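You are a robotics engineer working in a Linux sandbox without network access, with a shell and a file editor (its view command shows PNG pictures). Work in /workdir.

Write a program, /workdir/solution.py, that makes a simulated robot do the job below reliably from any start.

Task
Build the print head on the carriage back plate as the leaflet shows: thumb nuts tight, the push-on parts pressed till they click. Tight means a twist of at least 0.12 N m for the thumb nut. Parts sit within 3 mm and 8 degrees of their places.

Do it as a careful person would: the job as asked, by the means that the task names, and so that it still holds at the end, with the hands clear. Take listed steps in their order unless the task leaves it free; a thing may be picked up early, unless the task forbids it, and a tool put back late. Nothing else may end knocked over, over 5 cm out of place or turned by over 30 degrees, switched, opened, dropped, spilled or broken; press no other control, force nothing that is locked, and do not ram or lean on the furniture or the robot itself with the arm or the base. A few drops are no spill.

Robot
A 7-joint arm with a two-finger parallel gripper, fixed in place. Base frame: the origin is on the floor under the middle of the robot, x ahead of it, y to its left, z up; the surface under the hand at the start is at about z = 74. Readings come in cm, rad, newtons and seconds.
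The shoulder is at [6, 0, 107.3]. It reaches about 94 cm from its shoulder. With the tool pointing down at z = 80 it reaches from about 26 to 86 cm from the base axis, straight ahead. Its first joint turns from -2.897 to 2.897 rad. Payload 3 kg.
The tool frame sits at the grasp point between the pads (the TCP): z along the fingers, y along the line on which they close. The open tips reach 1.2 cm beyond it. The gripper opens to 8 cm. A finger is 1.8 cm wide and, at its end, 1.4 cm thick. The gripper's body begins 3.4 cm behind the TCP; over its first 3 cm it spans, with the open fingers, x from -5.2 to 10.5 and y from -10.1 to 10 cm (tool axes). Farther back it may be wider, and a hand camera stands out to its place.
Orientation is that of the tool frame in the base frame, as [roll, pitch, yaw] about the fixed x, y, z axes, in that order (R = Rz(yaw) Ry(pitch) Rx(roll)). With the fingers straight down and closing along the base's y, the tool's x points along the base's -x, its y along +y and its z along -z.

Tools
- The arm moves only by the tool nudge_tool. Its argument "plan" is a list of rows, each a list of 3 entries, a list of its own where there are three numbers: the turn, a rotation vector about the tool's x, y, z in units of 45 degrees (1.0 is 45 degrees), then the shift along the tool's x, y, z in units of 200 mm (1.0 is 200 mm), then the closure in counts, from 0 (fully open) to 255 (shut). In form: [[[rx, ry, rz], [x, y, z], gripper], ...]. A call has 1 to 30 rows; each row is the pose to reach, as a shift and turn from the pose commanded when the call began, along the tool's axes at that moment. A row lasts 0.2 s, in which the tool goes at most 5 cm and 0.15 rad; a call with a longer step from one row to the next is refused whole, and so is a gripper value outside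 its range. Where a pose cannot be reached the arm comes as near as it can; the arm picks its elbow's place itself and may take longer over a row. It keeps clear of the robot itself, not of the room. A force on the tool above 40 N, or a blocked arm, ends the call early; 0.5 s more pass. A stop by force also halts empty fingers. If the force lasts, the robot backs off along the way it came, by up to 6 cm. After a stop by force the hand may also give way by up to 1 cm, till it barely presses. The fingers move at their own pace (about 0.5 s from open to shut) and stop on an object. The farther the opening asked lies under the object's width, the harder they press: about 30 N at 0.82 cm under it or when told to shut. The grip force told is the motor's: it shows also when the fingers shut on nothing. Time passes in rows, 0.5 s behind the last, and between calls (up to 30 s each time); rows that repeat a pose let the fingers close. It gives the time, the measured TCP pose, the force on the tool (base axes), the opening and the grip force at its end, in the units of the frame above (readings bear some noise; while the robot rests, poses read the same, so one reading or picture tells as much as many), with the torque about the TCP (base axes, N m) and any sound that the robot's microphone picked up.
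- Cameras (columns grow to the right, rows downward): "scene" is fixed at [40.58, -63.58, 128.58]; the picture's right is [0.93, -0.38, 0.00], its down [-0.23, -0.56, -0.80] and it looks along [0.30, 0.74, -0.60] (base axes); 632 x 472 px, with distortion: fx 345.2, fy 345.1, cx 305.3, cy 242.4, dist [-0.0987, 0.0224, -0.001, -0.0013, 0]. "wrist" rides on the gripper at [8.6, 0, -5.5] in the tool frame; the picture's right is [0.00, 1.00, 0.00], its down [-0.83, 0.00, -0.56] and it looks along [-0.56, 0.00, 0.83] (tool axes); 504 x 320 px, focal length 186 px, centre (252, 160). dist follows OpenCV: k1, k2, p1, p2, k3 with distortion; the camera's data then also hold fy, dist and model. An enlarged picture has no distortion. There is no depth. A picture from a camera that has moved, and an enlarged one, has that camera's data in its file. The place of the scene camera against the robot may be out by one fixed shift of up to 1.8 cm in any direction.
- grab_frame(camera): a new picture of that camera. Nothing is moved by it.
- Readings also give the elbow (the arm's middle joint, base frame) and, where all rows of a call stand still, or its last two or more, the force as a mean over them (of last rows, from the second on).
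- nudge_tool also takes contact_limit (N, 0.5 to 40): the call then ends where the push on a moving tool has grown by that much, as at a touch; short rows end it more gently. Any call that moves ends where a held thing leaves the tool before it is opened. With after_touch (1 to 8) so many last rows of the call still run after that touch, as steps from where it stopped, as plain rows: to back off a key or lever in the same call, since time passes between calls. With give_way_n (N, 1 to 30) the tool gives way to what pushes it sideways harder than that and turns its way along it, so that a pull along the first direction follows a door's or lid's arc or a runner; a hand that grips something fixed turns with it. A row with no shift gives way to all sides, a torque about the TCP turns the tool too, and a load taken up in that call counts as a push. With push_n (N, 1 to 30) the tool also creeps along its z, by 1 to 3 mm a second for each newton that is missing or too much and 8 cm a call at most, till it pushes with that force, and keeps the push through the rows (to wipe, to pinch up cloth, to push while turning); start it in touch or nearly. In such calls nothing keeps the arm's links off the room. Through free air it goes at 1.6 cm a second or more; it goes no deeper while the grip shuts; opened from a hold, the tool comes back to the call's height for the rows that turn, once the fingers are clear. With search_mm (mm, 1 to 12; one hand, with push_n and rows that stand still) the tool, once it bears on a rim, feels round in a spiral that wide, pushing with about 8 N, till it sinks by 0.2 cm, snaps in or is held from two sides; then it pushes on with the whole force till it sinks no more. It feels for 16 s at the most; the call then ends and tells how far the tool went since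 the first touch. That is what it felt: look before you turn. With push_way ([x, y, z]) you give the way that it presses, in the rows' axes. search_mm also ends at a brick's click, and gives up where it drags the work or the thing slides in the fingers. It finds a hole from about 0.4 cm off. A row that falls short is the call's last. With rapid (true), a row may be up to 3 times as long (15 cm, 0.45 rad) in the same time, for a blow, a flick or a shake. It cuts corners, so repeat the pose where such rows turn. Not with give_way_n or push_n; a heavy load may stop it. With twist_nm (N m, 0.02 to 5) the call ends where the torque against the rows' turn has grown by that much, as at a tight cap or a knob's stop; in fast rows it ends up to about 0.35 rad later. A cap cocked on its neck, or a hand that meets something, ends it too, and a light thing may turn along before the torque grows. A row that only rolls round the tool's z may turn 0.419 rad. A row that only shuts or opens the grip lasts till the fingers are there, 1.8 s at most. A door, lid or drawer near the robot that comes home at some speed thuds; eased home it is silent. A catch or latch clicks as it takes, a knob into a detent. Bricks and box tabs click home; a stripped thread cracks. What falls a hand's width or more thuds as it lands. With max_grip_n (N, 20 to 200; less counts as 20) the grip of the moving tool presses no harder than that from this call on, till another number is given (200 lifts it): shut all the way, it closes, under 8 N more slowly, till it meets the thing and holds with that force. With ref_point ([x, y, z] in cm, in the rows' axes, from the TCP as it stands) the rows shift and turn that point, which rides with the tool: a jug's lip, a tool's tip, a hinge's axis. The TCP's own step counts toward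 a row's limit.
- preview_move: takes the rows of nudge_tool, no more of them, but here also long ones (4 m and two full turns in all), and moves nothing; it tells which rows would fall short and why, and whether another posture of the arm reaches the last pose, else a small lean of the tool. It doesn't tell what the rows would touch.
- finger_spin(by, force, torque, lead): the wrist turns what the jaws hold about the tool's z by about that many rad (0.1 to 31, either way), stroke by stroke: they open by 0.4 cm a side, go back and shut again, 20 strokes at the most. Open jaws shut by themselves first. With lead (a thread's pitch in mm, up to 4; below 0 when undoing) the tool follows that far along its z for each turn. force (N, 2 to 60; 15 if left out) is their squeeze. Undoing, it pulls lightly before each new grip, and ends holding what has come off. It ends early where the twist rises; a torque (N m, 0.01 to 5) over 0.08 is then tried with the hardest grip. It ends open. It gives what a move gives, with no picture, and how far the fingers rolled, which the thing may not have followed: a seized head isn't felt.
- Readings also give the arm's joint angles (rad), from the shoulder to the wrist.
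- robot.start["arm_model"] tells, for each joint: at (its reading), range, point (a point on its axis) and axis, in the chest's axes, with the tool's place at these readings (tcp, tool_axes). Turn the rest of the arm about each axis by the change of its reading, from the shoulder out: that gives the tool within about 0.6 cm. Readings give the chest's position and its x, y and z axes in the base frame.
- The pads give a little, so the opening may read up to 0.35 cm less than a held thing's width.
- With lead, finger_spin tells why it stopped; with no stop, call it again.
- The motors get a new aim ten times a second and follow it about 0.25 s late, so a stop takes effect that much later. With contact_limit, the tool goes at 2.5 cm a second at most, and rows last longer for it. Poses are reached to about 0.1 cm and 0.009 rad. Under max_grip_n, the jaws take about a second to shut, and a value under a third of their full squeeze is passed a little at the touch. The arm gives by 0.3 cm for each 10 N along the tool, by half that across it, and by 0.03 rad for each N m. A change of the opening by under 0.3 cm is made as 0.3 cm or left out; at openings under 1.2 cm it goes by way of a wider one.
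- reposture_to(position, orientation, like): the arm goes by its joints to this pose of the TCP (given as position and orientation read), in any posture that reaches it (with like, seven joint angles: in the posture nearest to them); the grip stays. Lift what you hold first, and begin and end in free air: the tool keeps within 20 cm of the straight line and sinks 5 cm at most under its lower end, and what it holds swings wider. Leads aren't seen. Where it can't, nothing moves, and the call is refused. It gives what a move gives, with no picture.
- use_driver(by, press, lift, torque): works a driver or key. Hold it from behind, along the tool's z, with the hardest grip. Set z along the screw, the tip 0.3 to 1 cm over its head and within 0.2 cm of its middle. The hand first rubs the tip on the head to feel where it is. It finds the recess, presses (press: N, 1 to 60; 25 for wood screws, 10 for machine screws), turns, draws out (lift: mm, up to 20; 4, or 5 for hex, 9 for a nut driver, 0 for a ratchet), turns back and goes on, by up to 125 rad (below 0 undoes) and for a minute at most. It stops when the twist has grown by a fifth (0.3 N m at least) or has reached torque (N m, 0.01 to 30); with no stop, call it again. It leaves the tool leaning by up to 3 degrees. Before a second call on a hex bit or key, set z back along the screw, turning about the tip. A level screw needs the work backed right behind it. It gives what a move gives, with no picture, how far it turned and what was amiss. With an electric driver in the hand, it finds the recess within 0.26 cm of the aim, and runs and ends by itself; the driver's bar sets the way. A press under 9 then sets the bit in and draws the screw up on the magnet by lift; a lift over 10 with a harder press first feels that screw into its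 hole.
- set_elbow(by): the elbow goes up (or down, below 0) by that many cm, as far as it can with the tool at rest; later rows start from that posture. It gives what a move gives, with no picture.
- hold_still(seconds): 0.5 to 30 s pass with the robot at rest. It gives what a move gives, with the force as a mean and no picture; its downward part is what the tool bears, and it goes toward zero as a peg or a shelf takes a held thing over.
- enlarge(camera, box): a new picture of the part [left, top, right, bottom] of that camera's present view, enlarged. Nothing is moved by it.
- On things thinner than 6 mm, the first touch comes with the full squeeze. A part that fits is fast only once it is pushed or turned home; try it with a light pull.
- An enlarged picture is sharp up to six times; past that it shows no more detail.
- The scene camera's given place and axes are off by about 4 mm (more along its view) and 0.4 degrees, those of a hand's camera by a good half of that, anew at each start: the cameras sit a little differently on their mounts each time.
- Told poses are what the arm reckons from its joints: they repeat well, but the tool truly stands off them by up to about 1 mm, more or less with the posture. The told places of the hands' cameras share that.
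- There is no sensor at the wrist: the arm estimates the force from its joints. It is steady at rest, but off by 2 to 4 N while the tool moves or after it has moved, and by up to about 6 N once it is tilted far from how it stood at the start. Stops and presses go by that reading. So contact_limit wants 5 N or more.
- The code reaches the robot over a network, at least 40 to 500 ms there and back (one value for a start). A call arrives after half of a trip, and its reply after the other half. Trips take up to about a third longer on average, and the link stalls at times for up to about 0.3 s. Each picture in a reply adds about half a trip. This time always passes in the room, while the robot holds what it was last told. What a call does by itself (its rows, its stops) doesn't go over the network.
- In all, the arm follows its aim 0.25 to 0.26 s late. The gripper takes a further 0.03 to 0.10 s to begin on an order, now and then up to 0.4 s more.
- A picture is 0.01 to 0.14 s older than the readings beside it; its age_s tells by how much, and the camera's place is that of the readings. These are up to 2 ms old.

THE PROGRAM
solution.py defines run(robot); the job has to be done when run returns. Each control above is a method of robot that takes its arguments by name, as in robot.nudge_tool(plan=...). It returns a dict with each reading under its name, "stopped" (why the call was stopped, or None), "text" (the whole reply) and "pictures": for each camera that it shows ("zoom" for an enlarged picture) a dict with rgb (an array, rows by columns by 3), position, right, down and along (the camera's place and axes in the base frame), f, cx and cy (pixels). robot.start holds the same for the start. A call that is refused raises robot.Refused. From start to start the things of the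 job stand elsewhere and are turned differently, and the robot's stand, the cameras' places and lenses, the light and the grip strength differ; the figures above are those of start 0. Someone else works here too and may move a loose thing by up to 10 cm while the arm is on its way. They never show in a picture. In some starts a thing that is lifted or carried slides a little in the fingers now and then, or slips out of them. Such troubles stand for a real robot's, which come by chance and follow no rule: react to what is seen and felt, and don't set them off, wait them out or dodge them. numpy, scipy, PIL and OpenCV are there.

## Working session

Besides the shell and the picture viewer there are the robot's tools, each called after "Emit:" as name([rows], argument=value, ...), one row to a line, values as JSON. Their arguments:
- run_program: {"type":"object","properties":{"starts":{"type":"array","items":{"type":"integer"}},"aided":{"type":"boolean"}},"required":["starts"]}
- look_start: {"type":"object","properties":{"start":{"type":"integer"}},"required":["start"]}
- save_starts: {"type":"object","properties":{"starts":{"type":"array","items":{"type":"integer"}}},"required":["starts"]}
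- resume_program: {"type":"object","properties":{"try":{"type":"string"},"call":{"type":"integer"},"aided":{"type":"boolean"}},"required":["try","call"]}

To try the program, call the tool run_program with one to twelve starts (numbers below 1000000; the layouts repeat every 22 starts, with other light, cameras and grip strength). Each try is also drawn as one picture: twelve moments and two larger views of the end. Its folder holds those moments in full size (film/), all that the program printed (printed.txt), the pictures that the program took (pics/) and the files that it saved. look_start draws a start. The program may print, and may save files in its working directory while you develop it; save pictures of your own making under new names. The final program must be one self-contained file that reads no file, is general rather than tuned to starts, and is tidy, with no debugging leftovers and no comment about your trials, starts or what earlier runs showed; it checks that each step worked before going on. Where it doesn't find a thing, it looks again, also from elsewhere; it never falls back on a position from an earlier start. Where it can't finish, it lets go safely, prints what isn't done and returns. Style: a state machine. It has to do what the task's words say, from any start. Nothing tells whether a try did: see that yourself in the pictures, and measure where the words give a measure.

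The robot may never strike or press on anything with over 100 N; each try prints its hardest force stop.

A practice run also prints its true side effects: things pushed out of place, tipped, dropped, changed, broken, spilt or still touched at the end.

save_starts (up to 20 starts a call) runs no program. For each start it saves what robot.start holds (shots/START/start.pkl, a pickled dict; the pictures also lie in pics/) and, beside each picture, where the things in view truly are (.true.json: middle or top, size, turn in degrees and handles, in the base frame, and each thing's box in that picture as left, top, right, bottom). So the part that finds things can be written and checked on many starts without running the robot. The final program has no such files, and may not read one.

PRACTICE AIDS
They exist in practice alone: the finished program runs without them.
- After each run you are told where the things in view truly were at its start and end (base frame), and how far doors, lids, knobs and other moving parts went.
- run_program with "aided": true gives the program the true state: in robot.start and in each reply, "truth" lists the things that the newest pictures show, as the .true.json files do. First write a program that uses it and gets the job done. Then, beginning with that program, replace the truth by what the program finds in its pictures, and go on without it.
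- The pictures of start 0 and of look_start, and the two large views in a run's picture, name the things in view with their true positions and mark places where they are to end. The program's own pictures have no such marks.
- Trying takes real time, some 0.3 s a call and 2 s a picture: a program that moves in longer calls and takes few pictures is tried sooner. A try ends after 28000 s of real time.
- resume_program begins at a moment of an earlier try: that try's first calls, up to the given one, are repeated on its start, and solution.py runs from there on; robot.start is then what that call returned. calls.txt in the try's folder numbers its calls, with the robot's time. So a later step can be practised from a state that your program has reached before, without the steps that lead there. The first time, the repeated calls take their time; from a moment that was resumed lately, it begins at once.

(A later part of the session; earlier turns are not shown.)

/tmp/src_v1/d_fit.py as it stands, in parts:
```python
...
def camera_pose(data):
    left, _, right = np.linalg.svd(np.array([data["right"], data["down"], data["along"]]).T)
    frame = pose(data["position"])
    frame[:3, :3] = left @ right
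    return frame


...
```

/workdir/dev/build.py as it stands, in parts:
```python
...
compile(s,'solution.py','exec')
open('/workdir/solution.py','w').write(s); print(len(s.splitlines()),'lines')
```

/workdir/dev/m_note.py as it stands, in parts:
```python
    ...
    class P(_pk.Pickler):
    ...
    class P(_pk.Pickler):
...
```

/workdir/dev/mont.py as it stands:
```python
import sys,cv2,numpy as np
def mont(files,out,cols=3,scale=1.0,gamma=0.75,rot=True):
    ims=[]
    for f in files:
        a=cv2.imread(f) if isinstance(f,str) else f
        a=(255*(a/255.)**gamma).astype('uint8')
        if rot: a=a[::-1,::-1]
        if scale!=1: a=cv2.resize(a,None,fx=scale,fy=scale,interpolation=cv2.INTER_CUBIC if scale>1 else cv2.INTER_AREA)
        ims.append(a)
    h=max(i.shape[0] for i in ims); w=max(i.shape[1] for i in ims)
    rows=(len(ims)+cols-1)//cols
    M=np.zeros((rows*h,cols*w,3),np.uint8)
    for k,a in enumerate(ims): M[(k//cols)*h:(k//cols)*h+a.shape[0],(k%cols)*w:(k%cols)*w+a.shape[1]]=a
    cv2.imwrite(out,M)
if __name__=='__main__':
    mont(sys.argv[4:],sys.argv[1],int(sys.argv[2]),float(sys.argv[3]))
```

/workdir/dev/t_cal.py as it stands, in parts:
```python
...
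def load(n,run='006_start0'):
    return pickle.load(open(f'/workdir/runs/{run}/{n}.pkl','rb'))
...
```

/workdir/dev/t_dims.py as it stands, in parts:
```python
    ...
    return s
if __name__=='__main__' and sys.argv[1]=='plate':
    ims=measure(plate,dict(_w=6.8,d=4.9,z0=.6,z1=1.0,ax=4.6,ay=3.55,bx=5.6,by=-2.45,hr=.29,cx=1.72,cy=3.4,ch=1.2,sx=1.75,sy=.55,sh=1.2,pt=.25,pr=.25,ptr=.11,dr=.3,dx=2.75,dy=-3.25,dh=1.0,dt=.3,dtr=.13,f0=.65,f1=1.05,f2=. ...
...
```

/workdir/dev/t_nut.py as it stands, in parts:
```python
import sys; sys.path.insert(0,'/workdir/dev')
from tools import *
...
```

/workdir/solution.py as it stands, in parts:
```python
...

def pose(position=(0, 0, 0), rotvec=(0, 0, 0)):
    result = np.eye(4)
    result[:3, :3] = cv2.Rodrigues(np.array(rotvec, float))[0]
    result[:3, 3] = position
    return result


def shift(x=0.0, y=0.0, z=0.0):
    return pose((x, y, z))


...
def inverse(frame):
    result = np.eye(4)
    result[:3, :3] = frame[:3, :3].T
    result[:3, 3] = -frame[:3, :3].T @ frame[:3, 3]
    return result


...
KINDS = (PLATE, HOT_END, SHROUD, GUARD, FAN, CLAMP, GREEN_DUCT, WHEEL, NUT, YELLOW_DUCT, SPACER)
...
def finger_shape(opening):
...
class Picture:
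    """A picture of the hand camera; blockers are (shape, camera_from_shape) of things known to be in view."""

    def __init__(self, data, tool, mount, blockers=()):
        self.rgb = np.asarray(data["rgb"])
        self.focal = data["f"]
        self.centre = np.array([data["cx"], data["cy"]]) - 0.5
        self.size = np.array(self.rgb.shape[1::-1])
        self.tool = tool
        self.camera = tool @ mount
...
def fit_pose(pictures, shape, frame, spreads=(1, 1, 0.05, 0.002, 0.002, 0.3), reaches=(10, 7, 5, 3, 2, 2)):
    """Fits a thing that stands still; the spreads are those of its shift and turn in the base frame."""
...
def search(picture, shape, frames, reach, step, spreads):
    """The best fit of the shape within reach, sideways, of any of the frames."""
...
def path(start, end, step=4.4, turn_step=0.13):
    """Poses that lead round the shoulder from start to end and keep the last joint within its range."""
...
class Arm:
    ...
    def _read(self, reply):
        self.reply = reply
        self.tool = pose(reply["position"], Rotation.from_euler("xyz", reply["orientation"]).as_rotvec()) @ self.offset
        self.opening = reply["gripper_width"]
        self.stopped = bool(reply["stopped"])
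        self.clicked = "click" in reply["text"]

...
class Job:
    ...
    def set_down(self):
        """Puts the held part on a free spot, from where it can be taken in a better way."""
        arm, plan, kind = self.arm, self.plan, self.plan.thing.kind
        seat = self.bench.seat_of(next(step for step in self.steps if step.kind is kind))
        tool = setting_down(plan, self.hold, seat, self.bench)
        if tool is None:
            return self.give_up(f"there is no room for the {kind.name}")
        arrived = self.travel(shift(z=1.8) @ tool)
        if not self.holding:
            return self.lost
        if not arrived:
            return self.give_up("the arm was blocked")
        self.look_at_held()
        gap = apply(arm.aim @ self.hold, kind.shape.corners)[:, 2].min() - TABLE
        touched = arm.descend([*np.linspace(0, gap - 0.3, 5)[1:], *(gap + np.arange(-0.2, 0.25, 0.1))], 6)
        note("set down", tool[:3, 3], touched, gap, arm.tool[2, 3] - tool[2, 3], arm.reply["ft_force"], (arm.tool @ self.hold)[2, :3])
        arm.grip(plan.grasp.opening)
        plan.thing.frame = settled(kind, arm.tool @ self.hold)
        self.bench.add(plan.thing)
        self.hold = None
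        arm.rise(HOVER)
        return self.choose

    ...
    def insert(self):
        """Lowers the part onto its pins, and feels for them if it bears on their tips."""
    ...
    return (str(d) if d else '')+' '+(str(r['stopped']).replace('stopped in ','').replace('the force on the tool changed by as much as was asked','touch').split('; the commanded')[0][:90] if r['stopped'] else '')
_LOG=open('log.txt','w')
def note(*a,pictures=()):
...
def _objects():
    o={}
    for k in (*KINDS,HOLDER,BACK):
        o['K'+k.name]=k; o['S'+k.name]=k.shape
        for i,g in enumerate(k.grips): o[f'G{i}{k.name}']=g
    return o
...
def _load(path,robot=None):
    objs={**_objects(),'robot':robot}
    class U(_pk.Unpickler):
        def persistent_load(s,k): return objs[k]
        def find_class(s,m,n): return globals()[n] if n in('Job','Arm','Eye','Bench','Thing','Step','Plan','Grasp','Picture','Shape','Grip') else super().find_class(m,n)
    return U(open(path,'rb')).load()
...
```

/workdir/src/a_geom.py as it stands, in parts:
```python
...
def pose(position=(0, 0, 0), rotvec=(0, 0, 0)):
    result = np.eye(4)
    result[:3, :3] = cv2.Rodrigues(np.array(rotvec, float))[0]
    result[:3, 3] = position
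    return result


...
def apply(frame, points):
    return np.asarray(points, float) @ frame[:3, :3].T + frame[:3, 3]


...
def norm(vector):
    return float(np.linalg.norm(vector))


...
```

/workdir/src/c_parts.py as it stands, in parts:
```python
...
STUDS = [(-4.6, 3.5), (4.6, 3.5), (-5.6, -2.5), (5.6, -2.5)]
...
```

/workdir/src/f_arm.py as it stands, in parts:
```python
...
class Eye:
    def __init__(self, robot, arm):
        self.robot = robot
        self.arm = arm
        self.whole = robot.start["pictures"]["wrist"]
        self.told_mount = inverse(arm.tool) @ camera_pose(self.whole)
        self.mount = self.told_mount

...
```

```bash
cd /workdir; cut -c1-200 runs/016_start3/log.txt | grep -v "scan\|close look\|gripped\|^--\|approach" | sed 's/row 5: it sank and bears again, or is held from two sides/sank/; s/the tool went since the first touch/went/' | head -70
```

```text
1 jig guess [.64 .90] [41.80 50.73 73.88] -0.79
11 jig [41.75 50.97 74.10] -0.79 [.79 .90 .82] [-.05 .24 .22 -.002 -.002 -.001] [.09 .14 .00 -.001 .000 -.000] [8.28 -.07 -5.38] 0.10
29 gone spacer [26.93 55.74 74.50] 0.39
40 survey 19 ['fan', 'front plate', 'green duct', 'guard', 'hot end', 'shroud', 'spacer', 'spacer', 'spacer', 'spacer', 'thumb nut', 'thumb nut', 'thumb nut', 'thumb nut', 'wheel', 'wheel', 'wheel', '
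59 held 1.00 [.24 .00 -.04 .000 -.005 -.000] [.04 .03 .01] #12
59 base back plate 0.80 [44.00] [-.07 -.00 -.00 -.000 -.000 -.000] #13
60 over [-.04 -.01 -.05 .005 -.000 .005]
62 insert 4.03 of 4.07 [.02 .03 4.03 .005 -.000 .005] [.00 1.10 1.60]  row 9: touch
71 search -0.09 [-.08 -.25 -.09 .007 -.001 .005] [-1.10 1.10 2.80] {'went': [-0.1, -0.29, -4.12]} sank
73 CHECK spacer 0.88 [.04 -.09 .07 .004 -.000 .000] #14
83 held 0.96 [.15 .00 -.05 -.000 -.003 -.000] [.06 .04 .01] #16
83 base back plate 0.98 [44.00] [.05 -.05 -.00 .000 -.000 -.000] #17
84 over [.03 .00 .04 .002 -.005 .000]
86 insert 4.05 of 4.07 [.08 .03 4.05 .000 -.005 .000] [-.80 .60 2.40]  row 9: touch
92 search -0.02 [-.07 -.14 -.02 -.002 -.002 .001] [-1.10 1.20 2.90] {'went': [-0.12, -0.17, -4.05]} sank
94 CHECK spacer 0.81 [.06 .08 .08 .002 -.001 -.000] #18
103 held 1.00 [.15 .00 -.03 -.000 -.004 -.000] [.05 .04 .01] #20
103 base back plate 0.82 [74.00] [.02 -.00 -.01 -.000 -.000 .009] #21
104 over [-.06 -.01 .07 -.004 -.001 .000]
107 insert 4.03 of 4.07 [-.02 .07 4.03 -.004 .001 .000] [-1.10 1.60 1.20]  row 9: touch
124 search 4.02 [.22 -.14 4.02 -.001 .001 .015] [-.20 4.70 10.50] {'went': [0.23, -0.21, -0.03]} 
125 held 1.00 [.11 .00 -.07 -.000 .098 .000] [.06 .04 .01] #22
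125 base back plate 0.73 [48.00] [-.00 -.03 -.00 -.000 -.000 .002] #23
126 over [-.12 -.09 -.29 .001 -.006 -.010]
131 insert 0.02 of 4.07 [-.10 -.13 .02 -.001 -.004 -.010] [-1.40 1.80 3.30]  row 23: touch
133 CHECK spacer 0.91 [.02 .10 .03 .004 .001 -.000] #24
146 held 1.00 [.12 .01 -.07 .001 -.004 .000] [.05 .03 .01] #26
146 base back plate 0.95 [55.00] [-.12 .08 .00 -.000 -.000 -.002] #27
147 over [.07 .01 .01 -.001 .002 -.000]
150 insert 4.05 of 4.07 [.07 .01 4.05 -.001 .002 -.000] [-.40 2.20 1.90]  row 9: touch
160 search 0.05 [.01 .69 .05 -.002 -.006 .002] [-.80 1.50 2.80] {'went': [-0.06, 0.66, -3.99]} sank
161 held 0.32 [-.29 .00 -.02 .000 .009 -.000] [.11 .09 .04] #28
161 held 0.84 [.53 -.02 -.38 -.000 .526 .000] [.10 .07 .01] #29
164 held 0.48 [-.02 -.01 .01 .000 .001 -.000] [.06 .04 .01] #30
164 held 0.55 [-.03 .01 .01 .000 .005 -.000] [.07 .05 .01] #31
166 set down [13.75 58.97 75.19] True 1.79 0.21 [-.60 .90 2.50] [.49 .12 .86]
177 held 1.00 [.20 .00 -.05 -.000 -.006 -.000] [.05 .03 .01] #33
177 base back plate 0.96 [48.00] [.12 -.14 .00 -.000 -.000 -.002] #34
178 over [.01 .04 .08 -.003 -.000 .005]
180 insert 4.05 of 4.07 [.07 .11 4.05 -.003 .001 .005] [-.40 .70 1.60]  row 10: touch
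186 search -0.01 [-.14 -.00 -.01 -.001 -.004 .006] [-1.20 .10 2.00] {'went': [-0.25, -0.09, -4.06]} sank
188 CHECK spacer 0.91 [-.02 .21 .03 .004 -.002 -.000] #35
197 held 0.98 [.20 .00 -.01 -.003 .001 .000] [.03 .02 .00] #37
197 base back plate 0.91 [47.00] [.03 .15 -.00 -.000 -.000 -.001] #38
198 over [.04 .09 -.03 -.003 .002 -.002]
201 insert 3.09 of 3.07 [.01 .07 3.09 -.003 .002 .000] [-.50 1.00 2.50]  row 9: touch
211 search 0.02 [-.04 -.28 .02 .007 .007 -.002] [-.70 1.10 3.40] {'went': [-0.09, -0.38, -3.05]} sank
213 CHECK wheel 0.97 [.04 -.07 .02 .000 -.000 -.000] #39
222 held 0.99 [.19 .00 -.01 -.004 .005 .000] [.03 .02 .00] #41
222 base back plate 0.98 [44.00] [-.07 -.04 -.00 .000 -.000 -.000] #42
224 over [.02 .06 .00 .002 -.003 .004]
226 insert 3.07 of 3.07 [.04 .10 3.07 .002 -.001 .004] [-1.90 1.50 1.50]  row 9: touch
234 search 0.03 [-.07 -.24 .03 .007 .004 .004] [-1.70 1.10 2.90] {'went': [-0.14, -0.38, -3.05]} sank
236 CHECK wheel 0.97 [.01 -.07 .05 .001 -.000 -.000] #43
248 held 0.97 [.18 .01 -.02 .000 .000 -.000] [.03 .02 .00] #45
248 base back plate 0.95 [44.00] [.05 -.01 -.00 -.000 -.000 .000] #46
249 over [.06 .03 -.06 .003 .001 -.001]
251 insert 3.07 of 3.07 [.04 .04 3.07 .003 .001 -.001] [-1.00 .80 2.00]  row 6: touch
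268 search 3.05 [.17 .18 3.05 -.003 .001 .025] [-3.60 2.10 9.40] {'went': [0.13, 0.12, -0.02]} 
269 held 0.96 [.02 -.00 -.01 -.001 .033 .000] [.03 .02 .00] #47
269 base back plate 0.88 [43.00] [.00 -.00 -.00 -.000 -.000 .001] #48
270 over [.04 -.09 -.23 .005 -.005 -.015]
271 insert 3.05 of 3.07 [.06 -.09 3.05 .004 -.003 -.016] [-1.70 1.70 2.10]  row 6: touch
277 search 1.50 [-.22 -.19 1.50 .000 -.004 -.016] [-.40 1.70 1.30] {'went': [-0.29, -0.11, -1.57]} sank
278 press 12 0.33 [-.17 -.13 .33 .003 -.006 -.016] [1.10 -.20 1.60]  
280 press 18 -0.06 [-.13 -.06 -.06 .004 -.009 -.017] [-1.20 -7.40 18.40]  
283 CHECK wheel 0.97 [.02 .12 .02 .000 -.000 -.000] #49
291 held 0.71 [.27 .03 -.08 .003 .003 -.000] [.04 .02 .01] #51
291 base back plate 0.98 [46.00] [-.12 .02 -.00 .000 -.000 -.000] #52
292 over [.05 .01 -.05 -.003 -.003 .004]
```

```bash
cd /workdir; python3 dev/mont.py /tmp/m.png 3 1.25 runs/016_start3/n012.jpg runs/016_start3/n013.jpg runs/016_start3/n014.jpg runs/016_start0/n032.jpg runs/016_start0/n033.jpg runs/016_start0/n034.jpg runs/016_start1/n035.jpg runs/016_start1/n036.jpg runs/016_start1/n037.jpg
```

```text
(no output)
```

View /tmp/m.png

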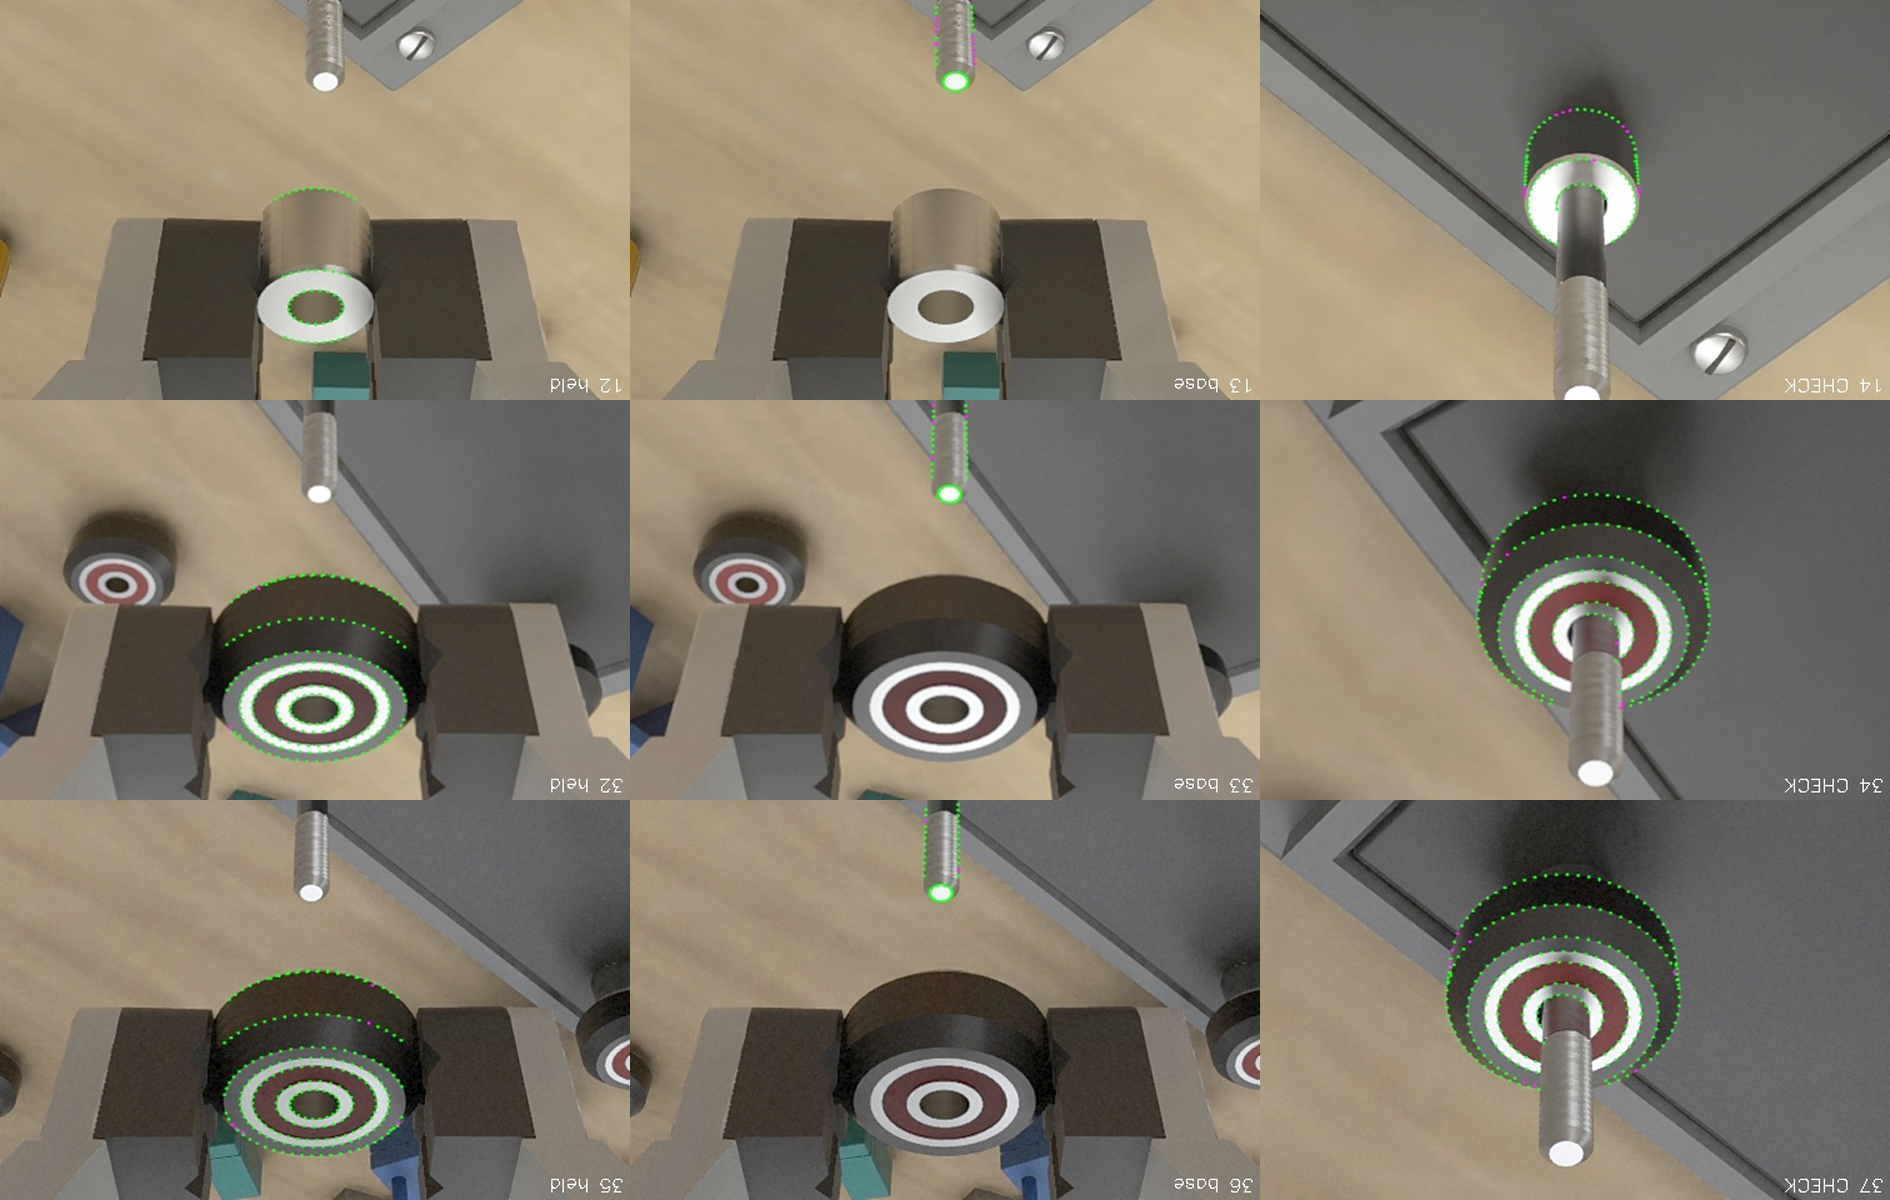

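```bash
cd /workdir; cat > dev/t_rel.py <<'E'
import sys,re,pickle,glob
sys.path.insert(0,'/workdir/dev'); from tools import *
src=open('/workdir/solution.py').read().replace("_LOG=open('log.txt','w')","_LOG=None"); exec(src)
np.set_printoptions(precision=2,suppress=True,linewidth=200)
def pic(run,n):
    d=_load(f'/workdir/runs/{run}/n{n:03d}.pkl'); p=Picture(d,d['tool'],inverse(d['tool'])@d['camera'])
    o=_objects(); p.blockers=[(o[k] if k else finger_shape(d['opening']),f) for k,f in d['blockers']]
    return p,d
def replies(run):
    out=[]
    for blk in open(f'/workdir/runs/{run}/replies.txt').read().split('#')[1:]:
        g=lambda k:eval(re.search(r'^'+k+r': (.*)',blk,re.M).group(1))
        out.append(dict(head=blk.split('\n')[0],t=g('time_s'),p=np.array(g('position')),o=g('orientation'),f=np.array(g('ft_force')),w=g('gripper_width'),text=blk))
    return out
if __name__=='__main__':
  for run in sys.argv[1:]:
    R=replies(run); held=None
    for line in open(f'/workdir/runs/{run}/log.txt'):
        w=line.split()
        if w[1]=='held': held=int(w[-1][1:])
        if w[1]=='CHECK' and w[2] in('spacer','wheel'):
            ph,dh=pic(run,held); pc,dc=pic(run,int(w[-1][1:]))
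            hold=inverse(ph.tool)@dh['things'][0][1]
            kind={k.name:k for k in KINDS}[w[2]]
            i=max(i for i,r in enumerate(R) if r['t']<=float(w[0])+.5)
            dtool=R[i-1]['p']-R[i]['p']; rel=shift(*dtool)@pc.tool
            f=fit_pose([pc],kind.shape,dc['things'][0][1],(1,1,1,.01,.01,.01),(3,2,2))
            start=dc['things'][0][1].copy(); start[2,3]=(rel@hold)[2,3]
            g=fit_pose([pc],kind.shape,start,(1,1,.001,.01,.01,.01),(5,3,2,2))
            print(run,w[2],'hold',hold[:3,3],'free',(inverse(rel)@f.frame)[:3,3]-hold[:3,3],'zfix',(inverse(rel)@g.frame)[:3,3]-hold[:3,3],'head %.2f'%math.atan2(-rel[0,1],rel[1,1]),R[i-1]['f'],R[i-2]['f'],R[i-1]['p']-R[i-2]['p'])
E
python3 dev/t_rel.py 016_start0 016_start1 016_start3
```

```text
016_start0 spacer hold [-0.21 -0.01  1.36] free [ 0.07 -0.01 -0.15] zfix [ 0.05 -0.01  0.  ] head 0.79 [ 0.  -1.4  0.1] [ 0.1 -1.4  0.2] [0. 0. 0.]
016_start0 spacer hold [-0.01 -0.02  1.34] free [ 0.01 -0.02 -0.07] zfix [-0.04 -0.02  0.  ] head 0.53 [ 0.2 -0.6  0.8] [-1.4 -0.7  5.4] [-0.01  0.   -0.01]
016_start0 spacer hold [-0.28 -0.01  1.41] free [ 0.05 -0.01 -0.12] zfix [-0.04 -0.01 -0.  ] head 1.33 [-0.4 -0.1  0.5] [-0.4 -0.1  0.7] [ 0.    0.   -0.01]
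016_start0 spacer hold [-0.08 -0.01  1.35] free [ 0.03  0.   -0.04] zfix [0.01 0.   0.  ] head 0.79 [ 0.   0.4 -0.1] [-2.2 -0.1  4.2] [0. 0. 0.]
016_start0 wheel hold [-0.12 -0.01  1.29] free [ 0.03  0.03 -0.07] zfix [-0.03  0.03  0.  ] head 1.05 [-0.6 -0.6  1.1] [-9.  -1.1 20.1] [-0.04 -0.03  0.02]
016_start0 wheel hold [-0.07 -0.01  1.34] free [ 0.01 -0.01  0.02] zfix [ 0.03 -0.01  0.  ] head 1.04 [ 0.3 -0.8  1.1] [-0.4 -0.9  2.3] [ 0.   -0.01 -0.01]
016_start0 wheel hold [-0.02 -0.02  1.34] free [ 0.05  0.02 -0.03] zfix [ 0.02  0.02 -0.  ] head 1.31 [ 0.2 -0.3  1.1] [ 0.4 -0.3  1.9] [ 0.    0.   -0.01]
016_start0 wheel hold [ 0.07 -0.01  1.33] free [ 0.   -0.02 -0.03] zfix [-0.02 -0.02 -0.  ] head 1.05 [ 0.  -0.6  0.6] [ 0.1 -0.6  1. ] [ 0.    0.   -0.01]
016_start1 spacer hold [0.05 0.01 1.39] free [ 0.06  0.05 -0.14] zfix [0.04 0.05 0.  ] head 1.04 [ 0.3 -0.4  1.5] [-5.7 -4.8 18.3] [-0.04 -0.03  0.01]
016_start1 spacer hold [0.08 0.   1.39] free [-0.    0.03 -0.09] zfix [-0.06  0.03 -0.  ] head 0.52 [-0.4  0.3 -0.2] [0.2 1.4 0.1] [-0.02 -0.05 -0.02]
016_start1 spacer hold [0.06 0.   1.4 ] free [ 0.05 -0.   -0.03] zfix [ 0.03 -0.   -0.  ] head 0.79 [ 0.1 -0.4  1.3] [-3.  -2.3 14.6] [ 0.    0.   -0.01]
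016_start1 spacer hold [0.06 0.01 1.43] free [ 0.03 -0.02 -0.04] zfix [ 0.   -0.02  0.  ] head 0.78 [-0.3 -0.4  2.4] [-0.3 -0.4  2.4] [0.01 0.   0.  ]
016_start1 wheel hold [0.08 0.   1.35] free [ 0.03  0.03 -0.04] zfix [0.   0.03 0.  ] head 1.05 [ 0.5 -0.7  2.2] [-5.8 -5.  17. ] [-0.01 -0.02  0.03]
016_start1 wheel hold [0.1  0.01 1.32] free [0.03 0.01 0.02] zfix [ 0.05  0.01 -0.  ] head 0.78 [ 0.2 -0.9  1.7] [ 0.4 -0.8  1.6] [0. 0. 0.]
016_start1 wheel hold [0.15 0.01 1.3 ] free [-0.01  0.03 -0.06] zfix [-0.05  0.03  0.  ] head 1.05 [-0.5  0.9  1.8] [-0.7  0.8  2.9] [ 0.    0.   -0.01]
016_start1 wheel hold [0.01 0.   1.3 ] free [-0.03  0.01 -0.02] zfix [-0.05  0.01  0.  ] head 0.79 [ 0.4 -0.5  2.1] [ 0.1 -0.6  3.1] [0. 0. 0.]
016_start3 spacer hold [0.3  0.   1.38] free [ 0.06 -0.01 -0.19] zfix [ 0.02 -0.01 -0.  ] head 1.57 [-1.1  1.   2.6] [-1.1  1.1  2.8] [ 0.    0.   -0.01]
016_start3 spacer hold [0.2  0.   1.36] free [ 0.03 -0.   -0.09] zfix [-0.02 -0.   -0.  ] head 1.57 [-1.2  1.2  2.8] [-1.1  1.2  2.9] [0.01 0.   0.  ]
016_start3 spacer hold [0.29 0.01 1.32] free [-0.03  0.01 -0.01] zfix [-0.04  0.01  0.  ] head 1.57 [-1.1  2.2  2.1] [-1.4  1.8  3.3] [0. 0. 0.]
016_start3 spacer hold [0.2  0.   1.33] free [ 0.05  0.03 -0.04] zfix [0.03 0.03 0.  ] head 1.44 [-0.8  0.4  0.6] [-1.2  0.1  2. ] [0.   0.01 0.  ]
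016_start3 wheel hold [0.21 0.   1.32] free [ 0.05  0.01 -0.14] zfix [-0.05  0.02  0.  ] head 1.83 [-0.2  1.3  1.9] [-0.7  1.1  3.4] [ 0.    0.02 -0.12]
016_start3 wheel hold [0.22 0.   1.34] free [ 0.04  0.03 -0.01] zfix [ 0.04  0.03 -0.  ] head 1.58 [-1.7  1.3  1.4] [-1.7  1.1  2.9] [ 0.    0.   -0.02]
016_start3 wheel hold [0.21 0.01 1.34] free [ 0.06 -0.03 -0.02] zfix [ 0.05 -0.03 -0.  ] head 1.82 [-0.9  0.6 -0.4] [-1.2 -7.4 18.4] [-0.01 -0.03  0.03]
016_start3 wheel hold [0.28 0.03 1.32] free [-0.01 -0.05  0.02] zfix [ 0.01 -0.05 -0.  ] head 1.57 [-1.1  0.9  0.9] [-1.2  0.5  2.3] [ 0.    0.   -0.01]
```

```bash
cd /workdir; cat > /tmp/t.py <<'E'
import sys; sys.path.insert(0,'/workdir/dev'); sys.argv=sys.argv[:1]
exec(open('/workdir/dev/t_rel.py').read())
run='016_start3'
ph,dh=pic(run,12); pb,db=pic(run,13); pc,dc=pic(run,14)
print('pic tool',ph.tool[:3,3],'held',dh['things'][0][1][:3,3],'pin',apply(db['things'][0][1],(*STUDS[0],5.02)),'check',dc['things'][0][1][:3,3],pc.tool[:3,3])
for r in replies(run):
    if 57<r['t']<74: print(r['head'],r['t'],r['p'],r['o'],r['f'])
d=_load(f'/workdir/runs/{run}/n012.pkl'); print(d.keys())
E
python3 /tmp/t.py; grep -n "^#4[0-9]" -A16 runs/016_start3/replies.txt | sed -n 1,20p
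```

```text
pic tool [41.08 56.88 82.85] held [41.07 56.59 81.47] pin [40.93 56.69 79.12] check [40.96 56.6  75.11] [41.03 56.97 82.94]
41 nudge_tool {'plan': 2} 57.1 [66.13 47.16 81.28] [3.138, 0.005, -1.573] [0.2 1.  0.9]
42 nudge_tool {'plan': 7} 59.1 [41.16 56.73 82.85] [3.142, 0.005, -1.574] [-0.7  0.9  2.2]
44 nudge_tool {'plan': 1} 60.1 [41.04 57.07 80.79] [3.14, 0.005, -1.573] [-0.7  1.1  1.6]
45 nudge_tool {'plan': 24, 'contact_limit': 8} 62.4 [41.1  57.11 80.45] [3.14, 0.005, -1.573] [0.  1.1 1.6]
46 nudge_tool {'plan': 5, 'push_n': 10, 'search_mm': 2.5} 71.0 [41.   56.83 76.33] [3.141, 0.007, -1.573] [-1.1  1.1  2.8]
47 nudge_tool {'plan': 1, 'max_grip_n': 100} 72.0 [41.   56.83 76.32] [3.141, 0.007, -1.573] [-1.1  1.   2.6]
48 nudge_tool {'plan': 2} 73.1 [41.07 56.85 82.96] [-3.14, 0.008, -1.573] [-0.9  1.3  1.9]
dict_keys(['rgb', 'f', 'cx', 'cy', 'tool', 'camera', 'things', 'opening', 'blockers'])
262:#40 nudge_tool {'plan': 1, 'max_grip_n': 100}
263-time_s: 56.0
264-position: [66.13, 47.25, 75.47]
265-orientation: [3.14, 0.005, -1.573]
266-ft_force: [-0.1, 1.9, 0.4]
267-mean force: [-0.13, 1.97, 0.64]
268-wrist_torque: [-0.12, -0.01, 0.22]
269-gripper_width: 1.09
270-grasp_force: 29.6
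271-joint angles: [0.532, 1.154, 0.213, 1.082, -0.236, 0.927, -0.806]
272-elbow: [32.8, 17.79, 112.69]
273-joints allow a turn about the tool's z of: [3.142, -2.967]
274-chest position: [-0.02, -0.01, 107.3]
275-chest axes: [[1.0, 0.0, 0.0], [0.0, 1.0, 0.0], [0.0, 0.0, 1.0]]
276:#41 nudge_tool {'plan': 2}
277-time_s: 57.1
278-position: [66.13, 47.16, 81.28]
279-orientation: [3.138, 0.005, -1.573]
280-ft_force: [0.2, 1.0, 0.9]
281-wrist_torque: [0.09, -0.04, 0.01]
```

```bash
cd /workdir; ls runs/016_start3/pics | head -8; cat runs/016_start3/pics/000_wrist.json; echo; cat > /tmp/t.py <<'E'
import sys,json; sys.path.insert(0,'/workdir/dev'); sys.argv=sys.argv[:1]
exec(open('/workdir/dev/t_rel.py').read())
for s in (0,1,3):
    st=pickle.load(open(f'/workdir/shots/{s}/start.pkl','rb'))
    T=pose(st['position'],Rotation.from_euler('xyz',st['orientation']).as_rotvec())
    print(s,(inverse(T)@camera_pose(st['pictures']['wrist']))[:3,3],st['position'],st['orientation'])
    run=f'016_start{s}'; R=replies(run)
    for f in sorted(glob.glob(f'/workdir/runs/{run}/pics/*.json'))[:24]:
        d=json.load(open(f))
        if 'scene' in f: continue
        t=d.get('time_s')
        r=min(R,key=lambda r:norm(r['p']-np.array(d['position'])-0) if t is None else abs(r['t']-t))
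        T=pose(r['p'],Rotation.from_euler('xyz',r['o']).as_rotvec())
        print('  ',f[-14:],t,r['t'],(inverse(T)@pose(d['position']))[:3,3])
E
python3 /tmp/t.py
```

```text
000_scene.json
000_scene.png
000_wrist.json
000_wrist.png
002_zoom.json
002_zoom.png
003_zoom.json
003_zoom.png
{"position": [0.28, 38.61, 108.89], "right": [0.0014, 1.0, 0.0014], "down": [0.8277, -0.002, 0.5612], "along": [0.5612, 0.0004, -0.8277], "f": 186.1, "cx": 252.0, "cy": 160.0, "age_s": 0.085}
0 [ 8.44 -0.04 -5.52] [51.9, -11.98, 108.92] [-3.141, 0.0, -3.14]
   000_wrist.json None 0.8 [ 8.43 -0.02 -5.52]
   /002_zoom.json None 0.8 [ 8.44 -0.04 -5.52]
   /003_zoom.json None 0.8 [ 8.44 -0.04 -5.52]
   004_wrist.json None 0.8 [ 8.44 -0.04 -5.52]
   /005_zoom.json None 0.8 [ 8.44 -0.04 -5.52]
   /007_zoom.json None 383.1 [ 2.43 -0.54 -6.52]
   /010_zoom.json None 512.6 [ 5.07  0.14 -6.7 ]
   /012_zoom.json None 318.5 [-2.15 -2.66 -6.94]
   /015_zoom.json None 14.9 [ 8.43 -0.06 -5.52]
   /017_zoom.json None 17.3 [ 8.43 -0.04 -5.52]
   /019_zoom.json None 19.6 [ 8.42 -0.08 -5.56]
   /022_zoom.json None 22.2 [ 8.48 -0.06 -5.49]
   /024_zoom.json None 26.0 [ 8.45 -0.02 -5.52]
   /027_zoom.json None 28.5 [ 8.48 -0.04 -5.49]
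   /029_zoom.json None 28.5 [-6.16 -0.01 -5.51]
   /031_zoom.json None 33.0 [ 8.41 -0.1  -5.53]
   /034_zoom.json None 35.9 [ 8.42 -0.11 -5.55]
   /038_zoom.json None 47.2 [ 8.46 -0.18 -3.64]
   /045_zoom.json None 7.6 [ 2.8  -0.45 -3.26]
   /053_zoom.json None 7.6 [ 2.9  -0.33 -3.52]
   /056_zoom.json None 175.6 [ 2.33  1.87 -3.76]
   /064_zoom.json None 512.6 [-0.09 -3.48 -4.61]
   /070_zoom.json None 512.6 [-0.01 -3.55 -4.54]
1 [ 8.65  0.06 -5.52] [39.28, 28.5, 101.83] [3.142, 0.0, -3.141]
   000_wrist.json None 1.0 [ 8.65  0.07 -5.52]
   /002_zoom.json None 1.0 [ 8.65  0.07 -5.52]
   /003_zoom.json None 1.0 [ 8.65  0.07 -5.52]
   004_wrist.json None 1.0 [ 8.65  0.07 -5.52]
   /005_zoom.json None 1.0 [ 8.65  0.07 -5.52]
   /006_zoom.json None 1.0 [ 8.65  0.07 -5.52]
   /009_zoom.json None 416.9 [ 2.47  0.9  -6.84]
   /012_zoom.json None 39.6 [ 8.02 -2.57  2.97]
   /014_zoom.json None 68.0 [-0.66  4.45  2.98]
   /017_zoom.json None 1.0 [5.64 1.08 2.74]
   /019_zoom.json None 25.2 [ 8.66  0.17 -5.52]
   /022_zoom.json None 29.8 [ 8.64  0.17 -5.51]
   /024_zoom.json None 34.2 [ 8.66  0.07 -5.48]
   /027_zoom.json None 39.6 [ 8.63  0.03 -5.53]
   /029_zoom.json None 43.5 [ 8.67  0.03 -5.52]
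   /032_zoom.json None 46.7 [ 8.68  0.06 -5.46]
   /034_zoom.json None 50.2 [ 8.66  0.09 -5.49]
   /037_zoom.json None 54.4 [ 8.74  0.08 -5.54]
   /041_zoom.json None 464.6 [-3.87 -4.   -1.08]
   /043_zoom.json None 68.0 [-0.29  0.01 -5.54]
   /046_zoom.json None 68.0 [ 8.7   0.06 -5.53]
   /048_zoom.json None 74.3 [-0.39 -0.04 -5.55]
   /051_zoom.json None 68.0 [-0.24  0.16 -5.47]
3 [ 8.64  0.14 -5.51] [8.91, 38.45, 103.36] [3.142, -0.002, 3.14]
   000_wrist.json None 0.8 [ 8.64  0.14 -5.51]
   /002_zoom.json None 0.8 [ 8.64  0.14 -5.51]
   /003_zoom.json None 0.8 [ 8.64  0.14 -5.51]
   004_wrist.json None 0.8 [ 8.64  0.14 -5.51]
   /005_zoom.json None 0.8 [ 8.64  0.14 -5.51]
   /007_zoom.json None 440.4 [ 2.42  0.58 -7.12]
   /010_zoom.json None 28.7 [ 7.6  -3.05  3.33]
   /012_zoom.json None 403.8 [-1.29 -3.3  -6.78]
   /015_zoom.json None 14.9 [ 8.5   0.13 -5.5 ]
   /017_zoom.json None 17.5 [ 8.5   0.13 -5.48]
   /020_zoom.json None 20.7 [ 8.5   0.11 -5.5 ]
   /022_zoom.json None 24.0 [ 8.53  0.08 -5.49]
   /025_zoom.json None 28.7 [ 8.52  0.12 -5.54]
   /027_zoom.json None 31.6 [ 8.51  0.12 -5.52]
   /030_zoom.json None 31.6 [-2.29  0.17 -5.55]
   /032_zoom.json None 28.7 [-6.01  0.28 -5.5 ]
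   /035_zoom.json None 24.0 [-5.89  0.02 -5.61]
   /039_zoom.json None 378.9 [ 0.43 -2.57 -3.05]
   /041_zoom.json None 48.5 [ 8.51  0.1  -5.49]
   /045_zoom.json None 57.1 [ 8.4   0.22 -3.75]
   /052_zoom.json None 4.7 [-0.03 -2.5  -3.36]
   /060_zoom.json None 4.7 [ 0.05 -2.46 -3.42]
   /063_zoom.json None 289.7 [-2.51 -1.6  -3.63]
```

```bash
cd /workdir; cat > /tmp/t.py <<'E'
import sys,json; sys.path.insert(0,'/workdir/dev'); sys.argv=sys.argv[:1]
exec(open('/workdir/dev/t_rel.py').read())
np.set_printoptions(precision=3,suppress=True,linewidth=200)
for s in (0,1,3):
    run=f'016_start{s}'; R=replies(run); calls={int(r['head'].split()[0]):r for r in R}
    lines=open(f'/workdir/runs/{run}/calls.txt').read().split('\n')
    files=sorted(glob.glob(f'/workdir/runs/{run}/pics/*.json'))[2:]
    pc=[n for n in range(1,max(calls)) if n not in calls]
    A=[];B=[];rot=[];P=[]
    for n,f in zip(pc,files):
        d=json.load(open(f)); r=calls[max(k for k in calls if k<n)]
        T=pose(r['p'],Rotation.from_euler('xyz',r['o']).as_rotvec())
        A.append(np.hstack([T[:3,:3],np.eye(3)])); B.append(np.array(d['position'])-r['p']); rot.append(Rotation.from_matrix((inverse(T)@camera_pose(d))[:3,:3]).as_rotvec()); P.append(r['p'])
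    A=np.array(A);B=np.array(B)
    for cols in (3,5):
        x=np.linalg.lstsq(A.reshape(-1,6)[:,:cols],B.ravel(),rcond=None)[0]
        res=B-A[:,:,:cols]@x
        print(s,len(B),x,'res',res.std(0),np.abs(res).max(0))
    print('rot std',np.std(rot,0))
E
python3 /tmp/t.py; sed -n 1,14p runs/016_start3/calls.txt | cut -c1-150
```

```text
0 71 [ 8.498 -0.098 -5.524] res [0.044 0.067 0.023] [0.246 0.166 0.064]
0 71 [ 8.568 -0.002 -5.524  0.142 -0.045] res [0.029 0.024 0.023] [0.111 0.059 0.056]
rot std [0.001 0.001 0.001]
1 67 [ 8.607  0.08  -5.504] res [0.053 0.048 0.031] [0.203 0.124 0.101]
1 67 [ 8.569 -0.001 -5.504 -0.085  0.071] res [0.039 0.029 0.031] [0.107 0.098 0.101]
rot std [0.001 0.002 0.001]
3 70 [ 8.483  0.056 -5.513] res [0.062 0.038 0.023] [0.158 0.188 0.081]
3 70 [ 8.571  0.002 -5.514 -0.037  0.129] res [0.023 0.023 0.022] [0.056 0.067 0.08 ]
rot std [0.001 0.001 0.001]
1 0.8 s nudge_tool
2 0.8 s enlarge
3 0.9 s enlarge
4 1.4 s grab_frame
5 1.6 s enlarge
6 4.7 s nudge_tool
7 4.8 s enlarge
8 7.8 s nudge_tool
9 7.9 s enlarge
10 10.9 s nudge_tool
11 10.9 s enlarge
12 14.9 s nudge_tool
13 14.9 s enlarge
14 17.5 s nudge_tool
```

```bash
cd /workdir; f() { cut -c1-200 runs/016_start$1/log.txt | grep -v "scan\|close look\|^--" | sed 's/row 5: it sank and bears again, or is held from two sides/sank/; s/the tool went since the first touch/went/' | awk -v t=$2 '$1>=t'; }; f 0 356; echo; f 3 296
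```

```text
358 search 0.36 [-.44 .17 .36 -.005 -.012 -.016] [.70 -1.50 .40] {'went': [-0.47, 0.19, -0.49]} sank
358 held 0.29 [.59 -.01 -.54 .000 -.117 .000] [.17 .09 .03] #61
358 held 0.80 [-.28 .01 -.13 -.000 -.321 -.000] [.05 .03 .01] #62
361 held 0.82 [.08 -.02 -.03 -.001 .045 -.001] [.04 .02 .01] #63
364 set down [46.59 28.49 75.85] True 1.88 -0.06 [.60 -1.80 1.30] [-.05 .28 .96]
366 approach thumb nut [46.95 28.70 74.65] seat 1.31 0.00 1.40
371 gripped 1.90 29.50 [.02 -.03 -.00 .001 .003 -.003]
374 held 1.00 [-.22 -.02 .02 .001 -.012 .000] [.04 .03 .01] #65
374 base back plate 0.15 [34.00] [-.04 .24 -.00 -.000 -.000 .000] #66
374 over [-.02 .01 -.02 .002 -.003 .000]
377 insert 0.60 of 0.92 [.05 .03 .60 .002 -.003 .000] [-1.00 .40 1.80]  row 11: touch
381 started 1.98 2.55 -2.55 1.90 [-2.00 -1.60 .20]  
383 CHECK thumb nut 0.33 [.34 -.18 .11 -.001 -.007 .000] #67
383 approach shroud [76.66 17.36 76.28] shift 0.05 0.00 1.40
391 gripped 4.47 30.30 [.00 .01 -.03 -.001 .002 -.002]
395 held 0.74 [-.01 -.02 -.01 .005 .016 .003] [.02 .01 .00] #69
397 set down [58.59 -1.51 76.58] False 1.77 -0.07 [-1.40 -1.40 3.00] [-.00 .01 1.00]
399 approach thumb nut [75.92 12.22 74.65] seat 0.52 0.00 1.40
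406 gripped 1.89 30.00 [.03 -.03 .00 -.001 -.001 -.003]
409 held 1.00 [-.12 -.02 .01 -.000 -.019 -.000] [.04 .03 .01] #71
409 base back plate 0.00 [34.00] [.24 -.08 .00 .000 .000 .000] #72
410 over [.06 .04 -.02 .001 .000 -.002]
412 insert 0.76 of 0.92 [.05 .03 .76 .002 .002 -.002] [-1.80 -.50 1.70]  row 10: touch
430 search 0.74 [.10 .20 .74 .009 .001 .033] [-1.40 .70 6.90] {'went': [0.03, 0.21, -0.01]} 
430 held 1.00 [-.01 .00 .00 -.000 -.001 -.000] [.04 .03 .01] #73
430 base back plate 0.03 [34.00] [-.25 .11 -.00 .000 -.000 -.000] #74
431 over [.01 -.04 -.29 -.006 .001 -.007]
434 insert 0.75 of 0.92 [.01 -.07 .75 -.006 .001 -.005] [.40 .70 1.90]  row 8: touch
450 search 0.75 [.07 -.25 .75 -.003 -.003 -.030] [.30 -.30 8.20] {'went': [0.01, -0.18, 0.0]} 
451 held 0.99 [-.00 .00 -.00 -.000 .001 -.000] [.04 .03 .01] #75
451 base back plate 0.09 [34.00] [-.25 .24 -.00 -.000 -.000 -.000] #76
452 over [-.06 -.04 -.22 .001 .006 .012]
454 insert 0.96 of 0.92 [-.00 -.10 .96 .001 .006 .012] [-.10 -1.20 2.60]  row 6: touch
471 search 0.71 [.46 .04 .71 .008 .008 .023] [-1.80 .70 8.40] {'went': [0.47, 0.08, -0.24]} 
475 held 0.97 [.00 .00 -.00 -.001 .006 -.000] [.04 .02 .00] #77
477 set down [46.59 28.49 75.78] True 1.76 -0.07 [-2.00 .50 1.30] [.01 .00 1.00]
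479 approach thumb nut [46.71 28.54 74.65] seat 1.31 0.00 1.40
484 gripped 1.90 30.50 [-.00 .02 .05 -.003 -.001 .000]
487 held 0.95 [-.24 -.01 .04 .001 -.008 .000] [.05 .03 .01] #79
487 base back plate 0.12 [34.00] [-.25 .16 -.00 -.000 -.000 -.000] #80
488 over [.02 .04 .05 -.004 -.001 -.002]
490 insert 0.95 of 0.92 [.05 -.01 .95 -.002 -.002 -.002] [.70 -1.60 2.50]  row 9: touch
507 search 0.64 [.24 -.28 .64 .004 .015 .016] [-.40 -4.10 9.20] {'went': [0.14, -0.26, -0.28]} 
510 started 1.55 1.80 -2.55 1.89 [-3.20 -3.70 8.20]  
513 CHECK thumb nut 0.64 [-.08 -.22 .30 -.010 -.050 .000] #81
514 base front plate 0.17 [636.00] [.27 .03 -.01 .000 -.000 -.003] #82

312 search 3.08 [.02 .35 3.08 .002 -.003 .019] [-3.80 -1.10 7.20] {'went': [-0.01, 0.33, -0.03]} 
312 held 0.74 [.01 -.00 -.00 .003 .033 -.000] [.03 .02 .01] #53
312 base back plate 0.98 [46.00] [.10 .07 -.00 .000 -.000 .000] #54
313 over [.09 -.00 -.26 .002 .003 -.012]
315 insert 3.12 of 3.07 [.10 -.01 3.12 .000 .003 -.012] [-1.10 1.80 2.10]  row 5: touch
322 search 0.04 [-.18 -.21 .04 .004 .001 -.014] [-1.20 .50 2.30] {'went': [-0.26, -0.21, -3.05]} sank
324 CHECK wheel 0.92 [-.07 .04 .04 .001 -.001 -.000] #55
326 base back plate 0.86 [200.00] [-.03 .06 -.01 -.000 .000 -.004] #56
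326 approach front plate [50.07 27.51 75.38] seat 0.53 0.00 1.40
333 gripped 3.89 29.60 [-.01 .04 -.04 -.003 .004 .002]
336 held 0.82 [.12 -.00 -.05 .002 -.002 -.005] [.01 .01 .00] #58
336 base back plate 0.00 [1.00] [-.24 -.24 -.00 -.000 .000 .000] #59
337 over [-.02 .05 -.04 .000 -.004 -.002]
339 insert 1.95 of 2.02 [-.05 -.01 1.95 .000 -.004 -.002] [-.90 .90 2.20]  row 8: touch
347 search -0.01 [-.06 -.29 -.01 .006 -.004 -.013] [-2.00 1.80 .80] {'went': [-0.04, -0.25, 0.01]} sank
349 CHECK front plate 0.85 [.01 -.24 -.05 -.001 .001 -.008] #60
349 approach thumb nut [22.12 51.52 74.65] seat 2.09 0.00 1.40
357 gripped 1.91 30.00 [.04 .05 -.04 -.000 -.002 .001]
359 held 1.00 [.15 .00 -.02 .000 -.008 .000] [.04 .03 .01] #62
359 base back plate 1.00 [34.00] [-.06 .02 .00 -.000 -.000 .000] #63
360 over [.03 -.00 .06 .000 .001 -.002]
363 insert 0.87 of 0.92 [.05 -.00 .87 -.000 .003 -.002] [-.80 1.60 2.40]  row 10: touch
370 search 0.44 [-.05 -.20 .44 .001 .005 -.003] [-.30 1.80 2.50] {'went': [-0.13, -0.22, -0.42]} sank
373 started 1.72 1.45 -2.55 1.91 [1.40 5.50 2.10]  
375 CHECK thumb nut 0.56 [.16 .09 .31 .009 -.025 -.000] #64
375 approach thumb nut [51.14 41.53 74.65] seat 1.83 0.00 1.40
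384 gripped 1.89 30.10 [.03 .02 .01 -.002 -.001 .001]
386 held 0.99 [.12 .01 -.02 -.001 -.009 -.000] [.04 .03 .01] #66
386 base back plate 1.00 [34.00] [.04 .06 .00 -.000 -.000 .000] #67
387 over [.08 -.04 .00 .003 -.000 -.000]
389 insert 0.84 of 0.92 [.05 .04 .84 .002 -.002 -.000] [.00 1.10 2.50]  row 10: touch
399 search 0.33 [.06 .18 .33 -.009 .010 .003] [-2.10 .20 1.50] {'went': [-0.01, 0.11, -0.5]} sank
402 started 1.55 1.75 -2.55 1.89 [-1.20 .70 .30]  
404 CHECK thumb nut 0.32 [.32 .09 .12 .005 -.004 .000] #68
404 approach thumb nut [30.30 45.72 74.65] seat 1.05 0.00 1.40
411 gripped 1.89 29.50 [-.02 .05 .02 .002 -.001 -.005]
414 held 0.99 [.07 .01 .02 .000 -.004 .000] [.04 .03 .01] #70
414 base back plate 1.00 [34.00] [.13 -.08 -.00 -.000 .000 -.000] #71
415 over [.03 .08 .07 .000 .004 .004]
417 insert 0.87 of 0.92 [.03 .07 .87 .000 .004 .002] [-.70 1.80 2.10]  row 9: touch
434 search 0.24 [-.22 .03 .24 -.001 .001 -.012] [.00 2.50 7.80] {'went': [-0.24, -0.05, -0.6]} 
438 started 1.91 2.55 -2.55 1.89 [1.30 3.00 7.70]  
440 CHECK thumb nut 0.39 [.15 .12 .12 .000 -.038 .000] #72
440 approach thumb nut [48.78 66.02 74.65] shift 0.26 0.14 1.40
447 gripped 1.89 30.10 [-.12 .05 -.16 -.003 .006 .009]
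451 held 0.95 [.04 .01 .02 .000 .002 -.000] [.03 .02 .00] #74
454 set down [25.75 46.97 75.70] True 1.76 0.03 [-.30 1.50 2.40] [.01 .00 1.00]
456 approach thumb nut [25.79 47.08 74.65] seat 1.57 0.00 1.00
461 gripped 1.89 29.80 [.00 .02 -.06 -.004 -.002 .004]
464 held 0.96 [.22 .00 .00 .000 -.006 .000] [.04 .03 .01] #76
464 base back plate 0.97 [34.00] [-.08 .20 -.00 .000 -.000 -.000] #77
464 over [.03 .02 .02 -.001 -.002 .001]
467 insert 0.85 of 0.92 [-.00 -.01 .85 -.001 -.002 .001] [-1.40 1.10 2.20]  row 9: touch
477 search 0.40 [-.16 -.55 .40 .014 -.007 .005] [-1.40 5.40 1.40] {'went': [-0.16, -0.57, -0.48]} sank
477 held 0.37 [.44 -.02 -.52 .000 .066 -.000] [.06 .05 .01] #78
477 held 0.97 [.14 .00 -.05 -.000 .234 .000] [.06 .04 .01] #79
```

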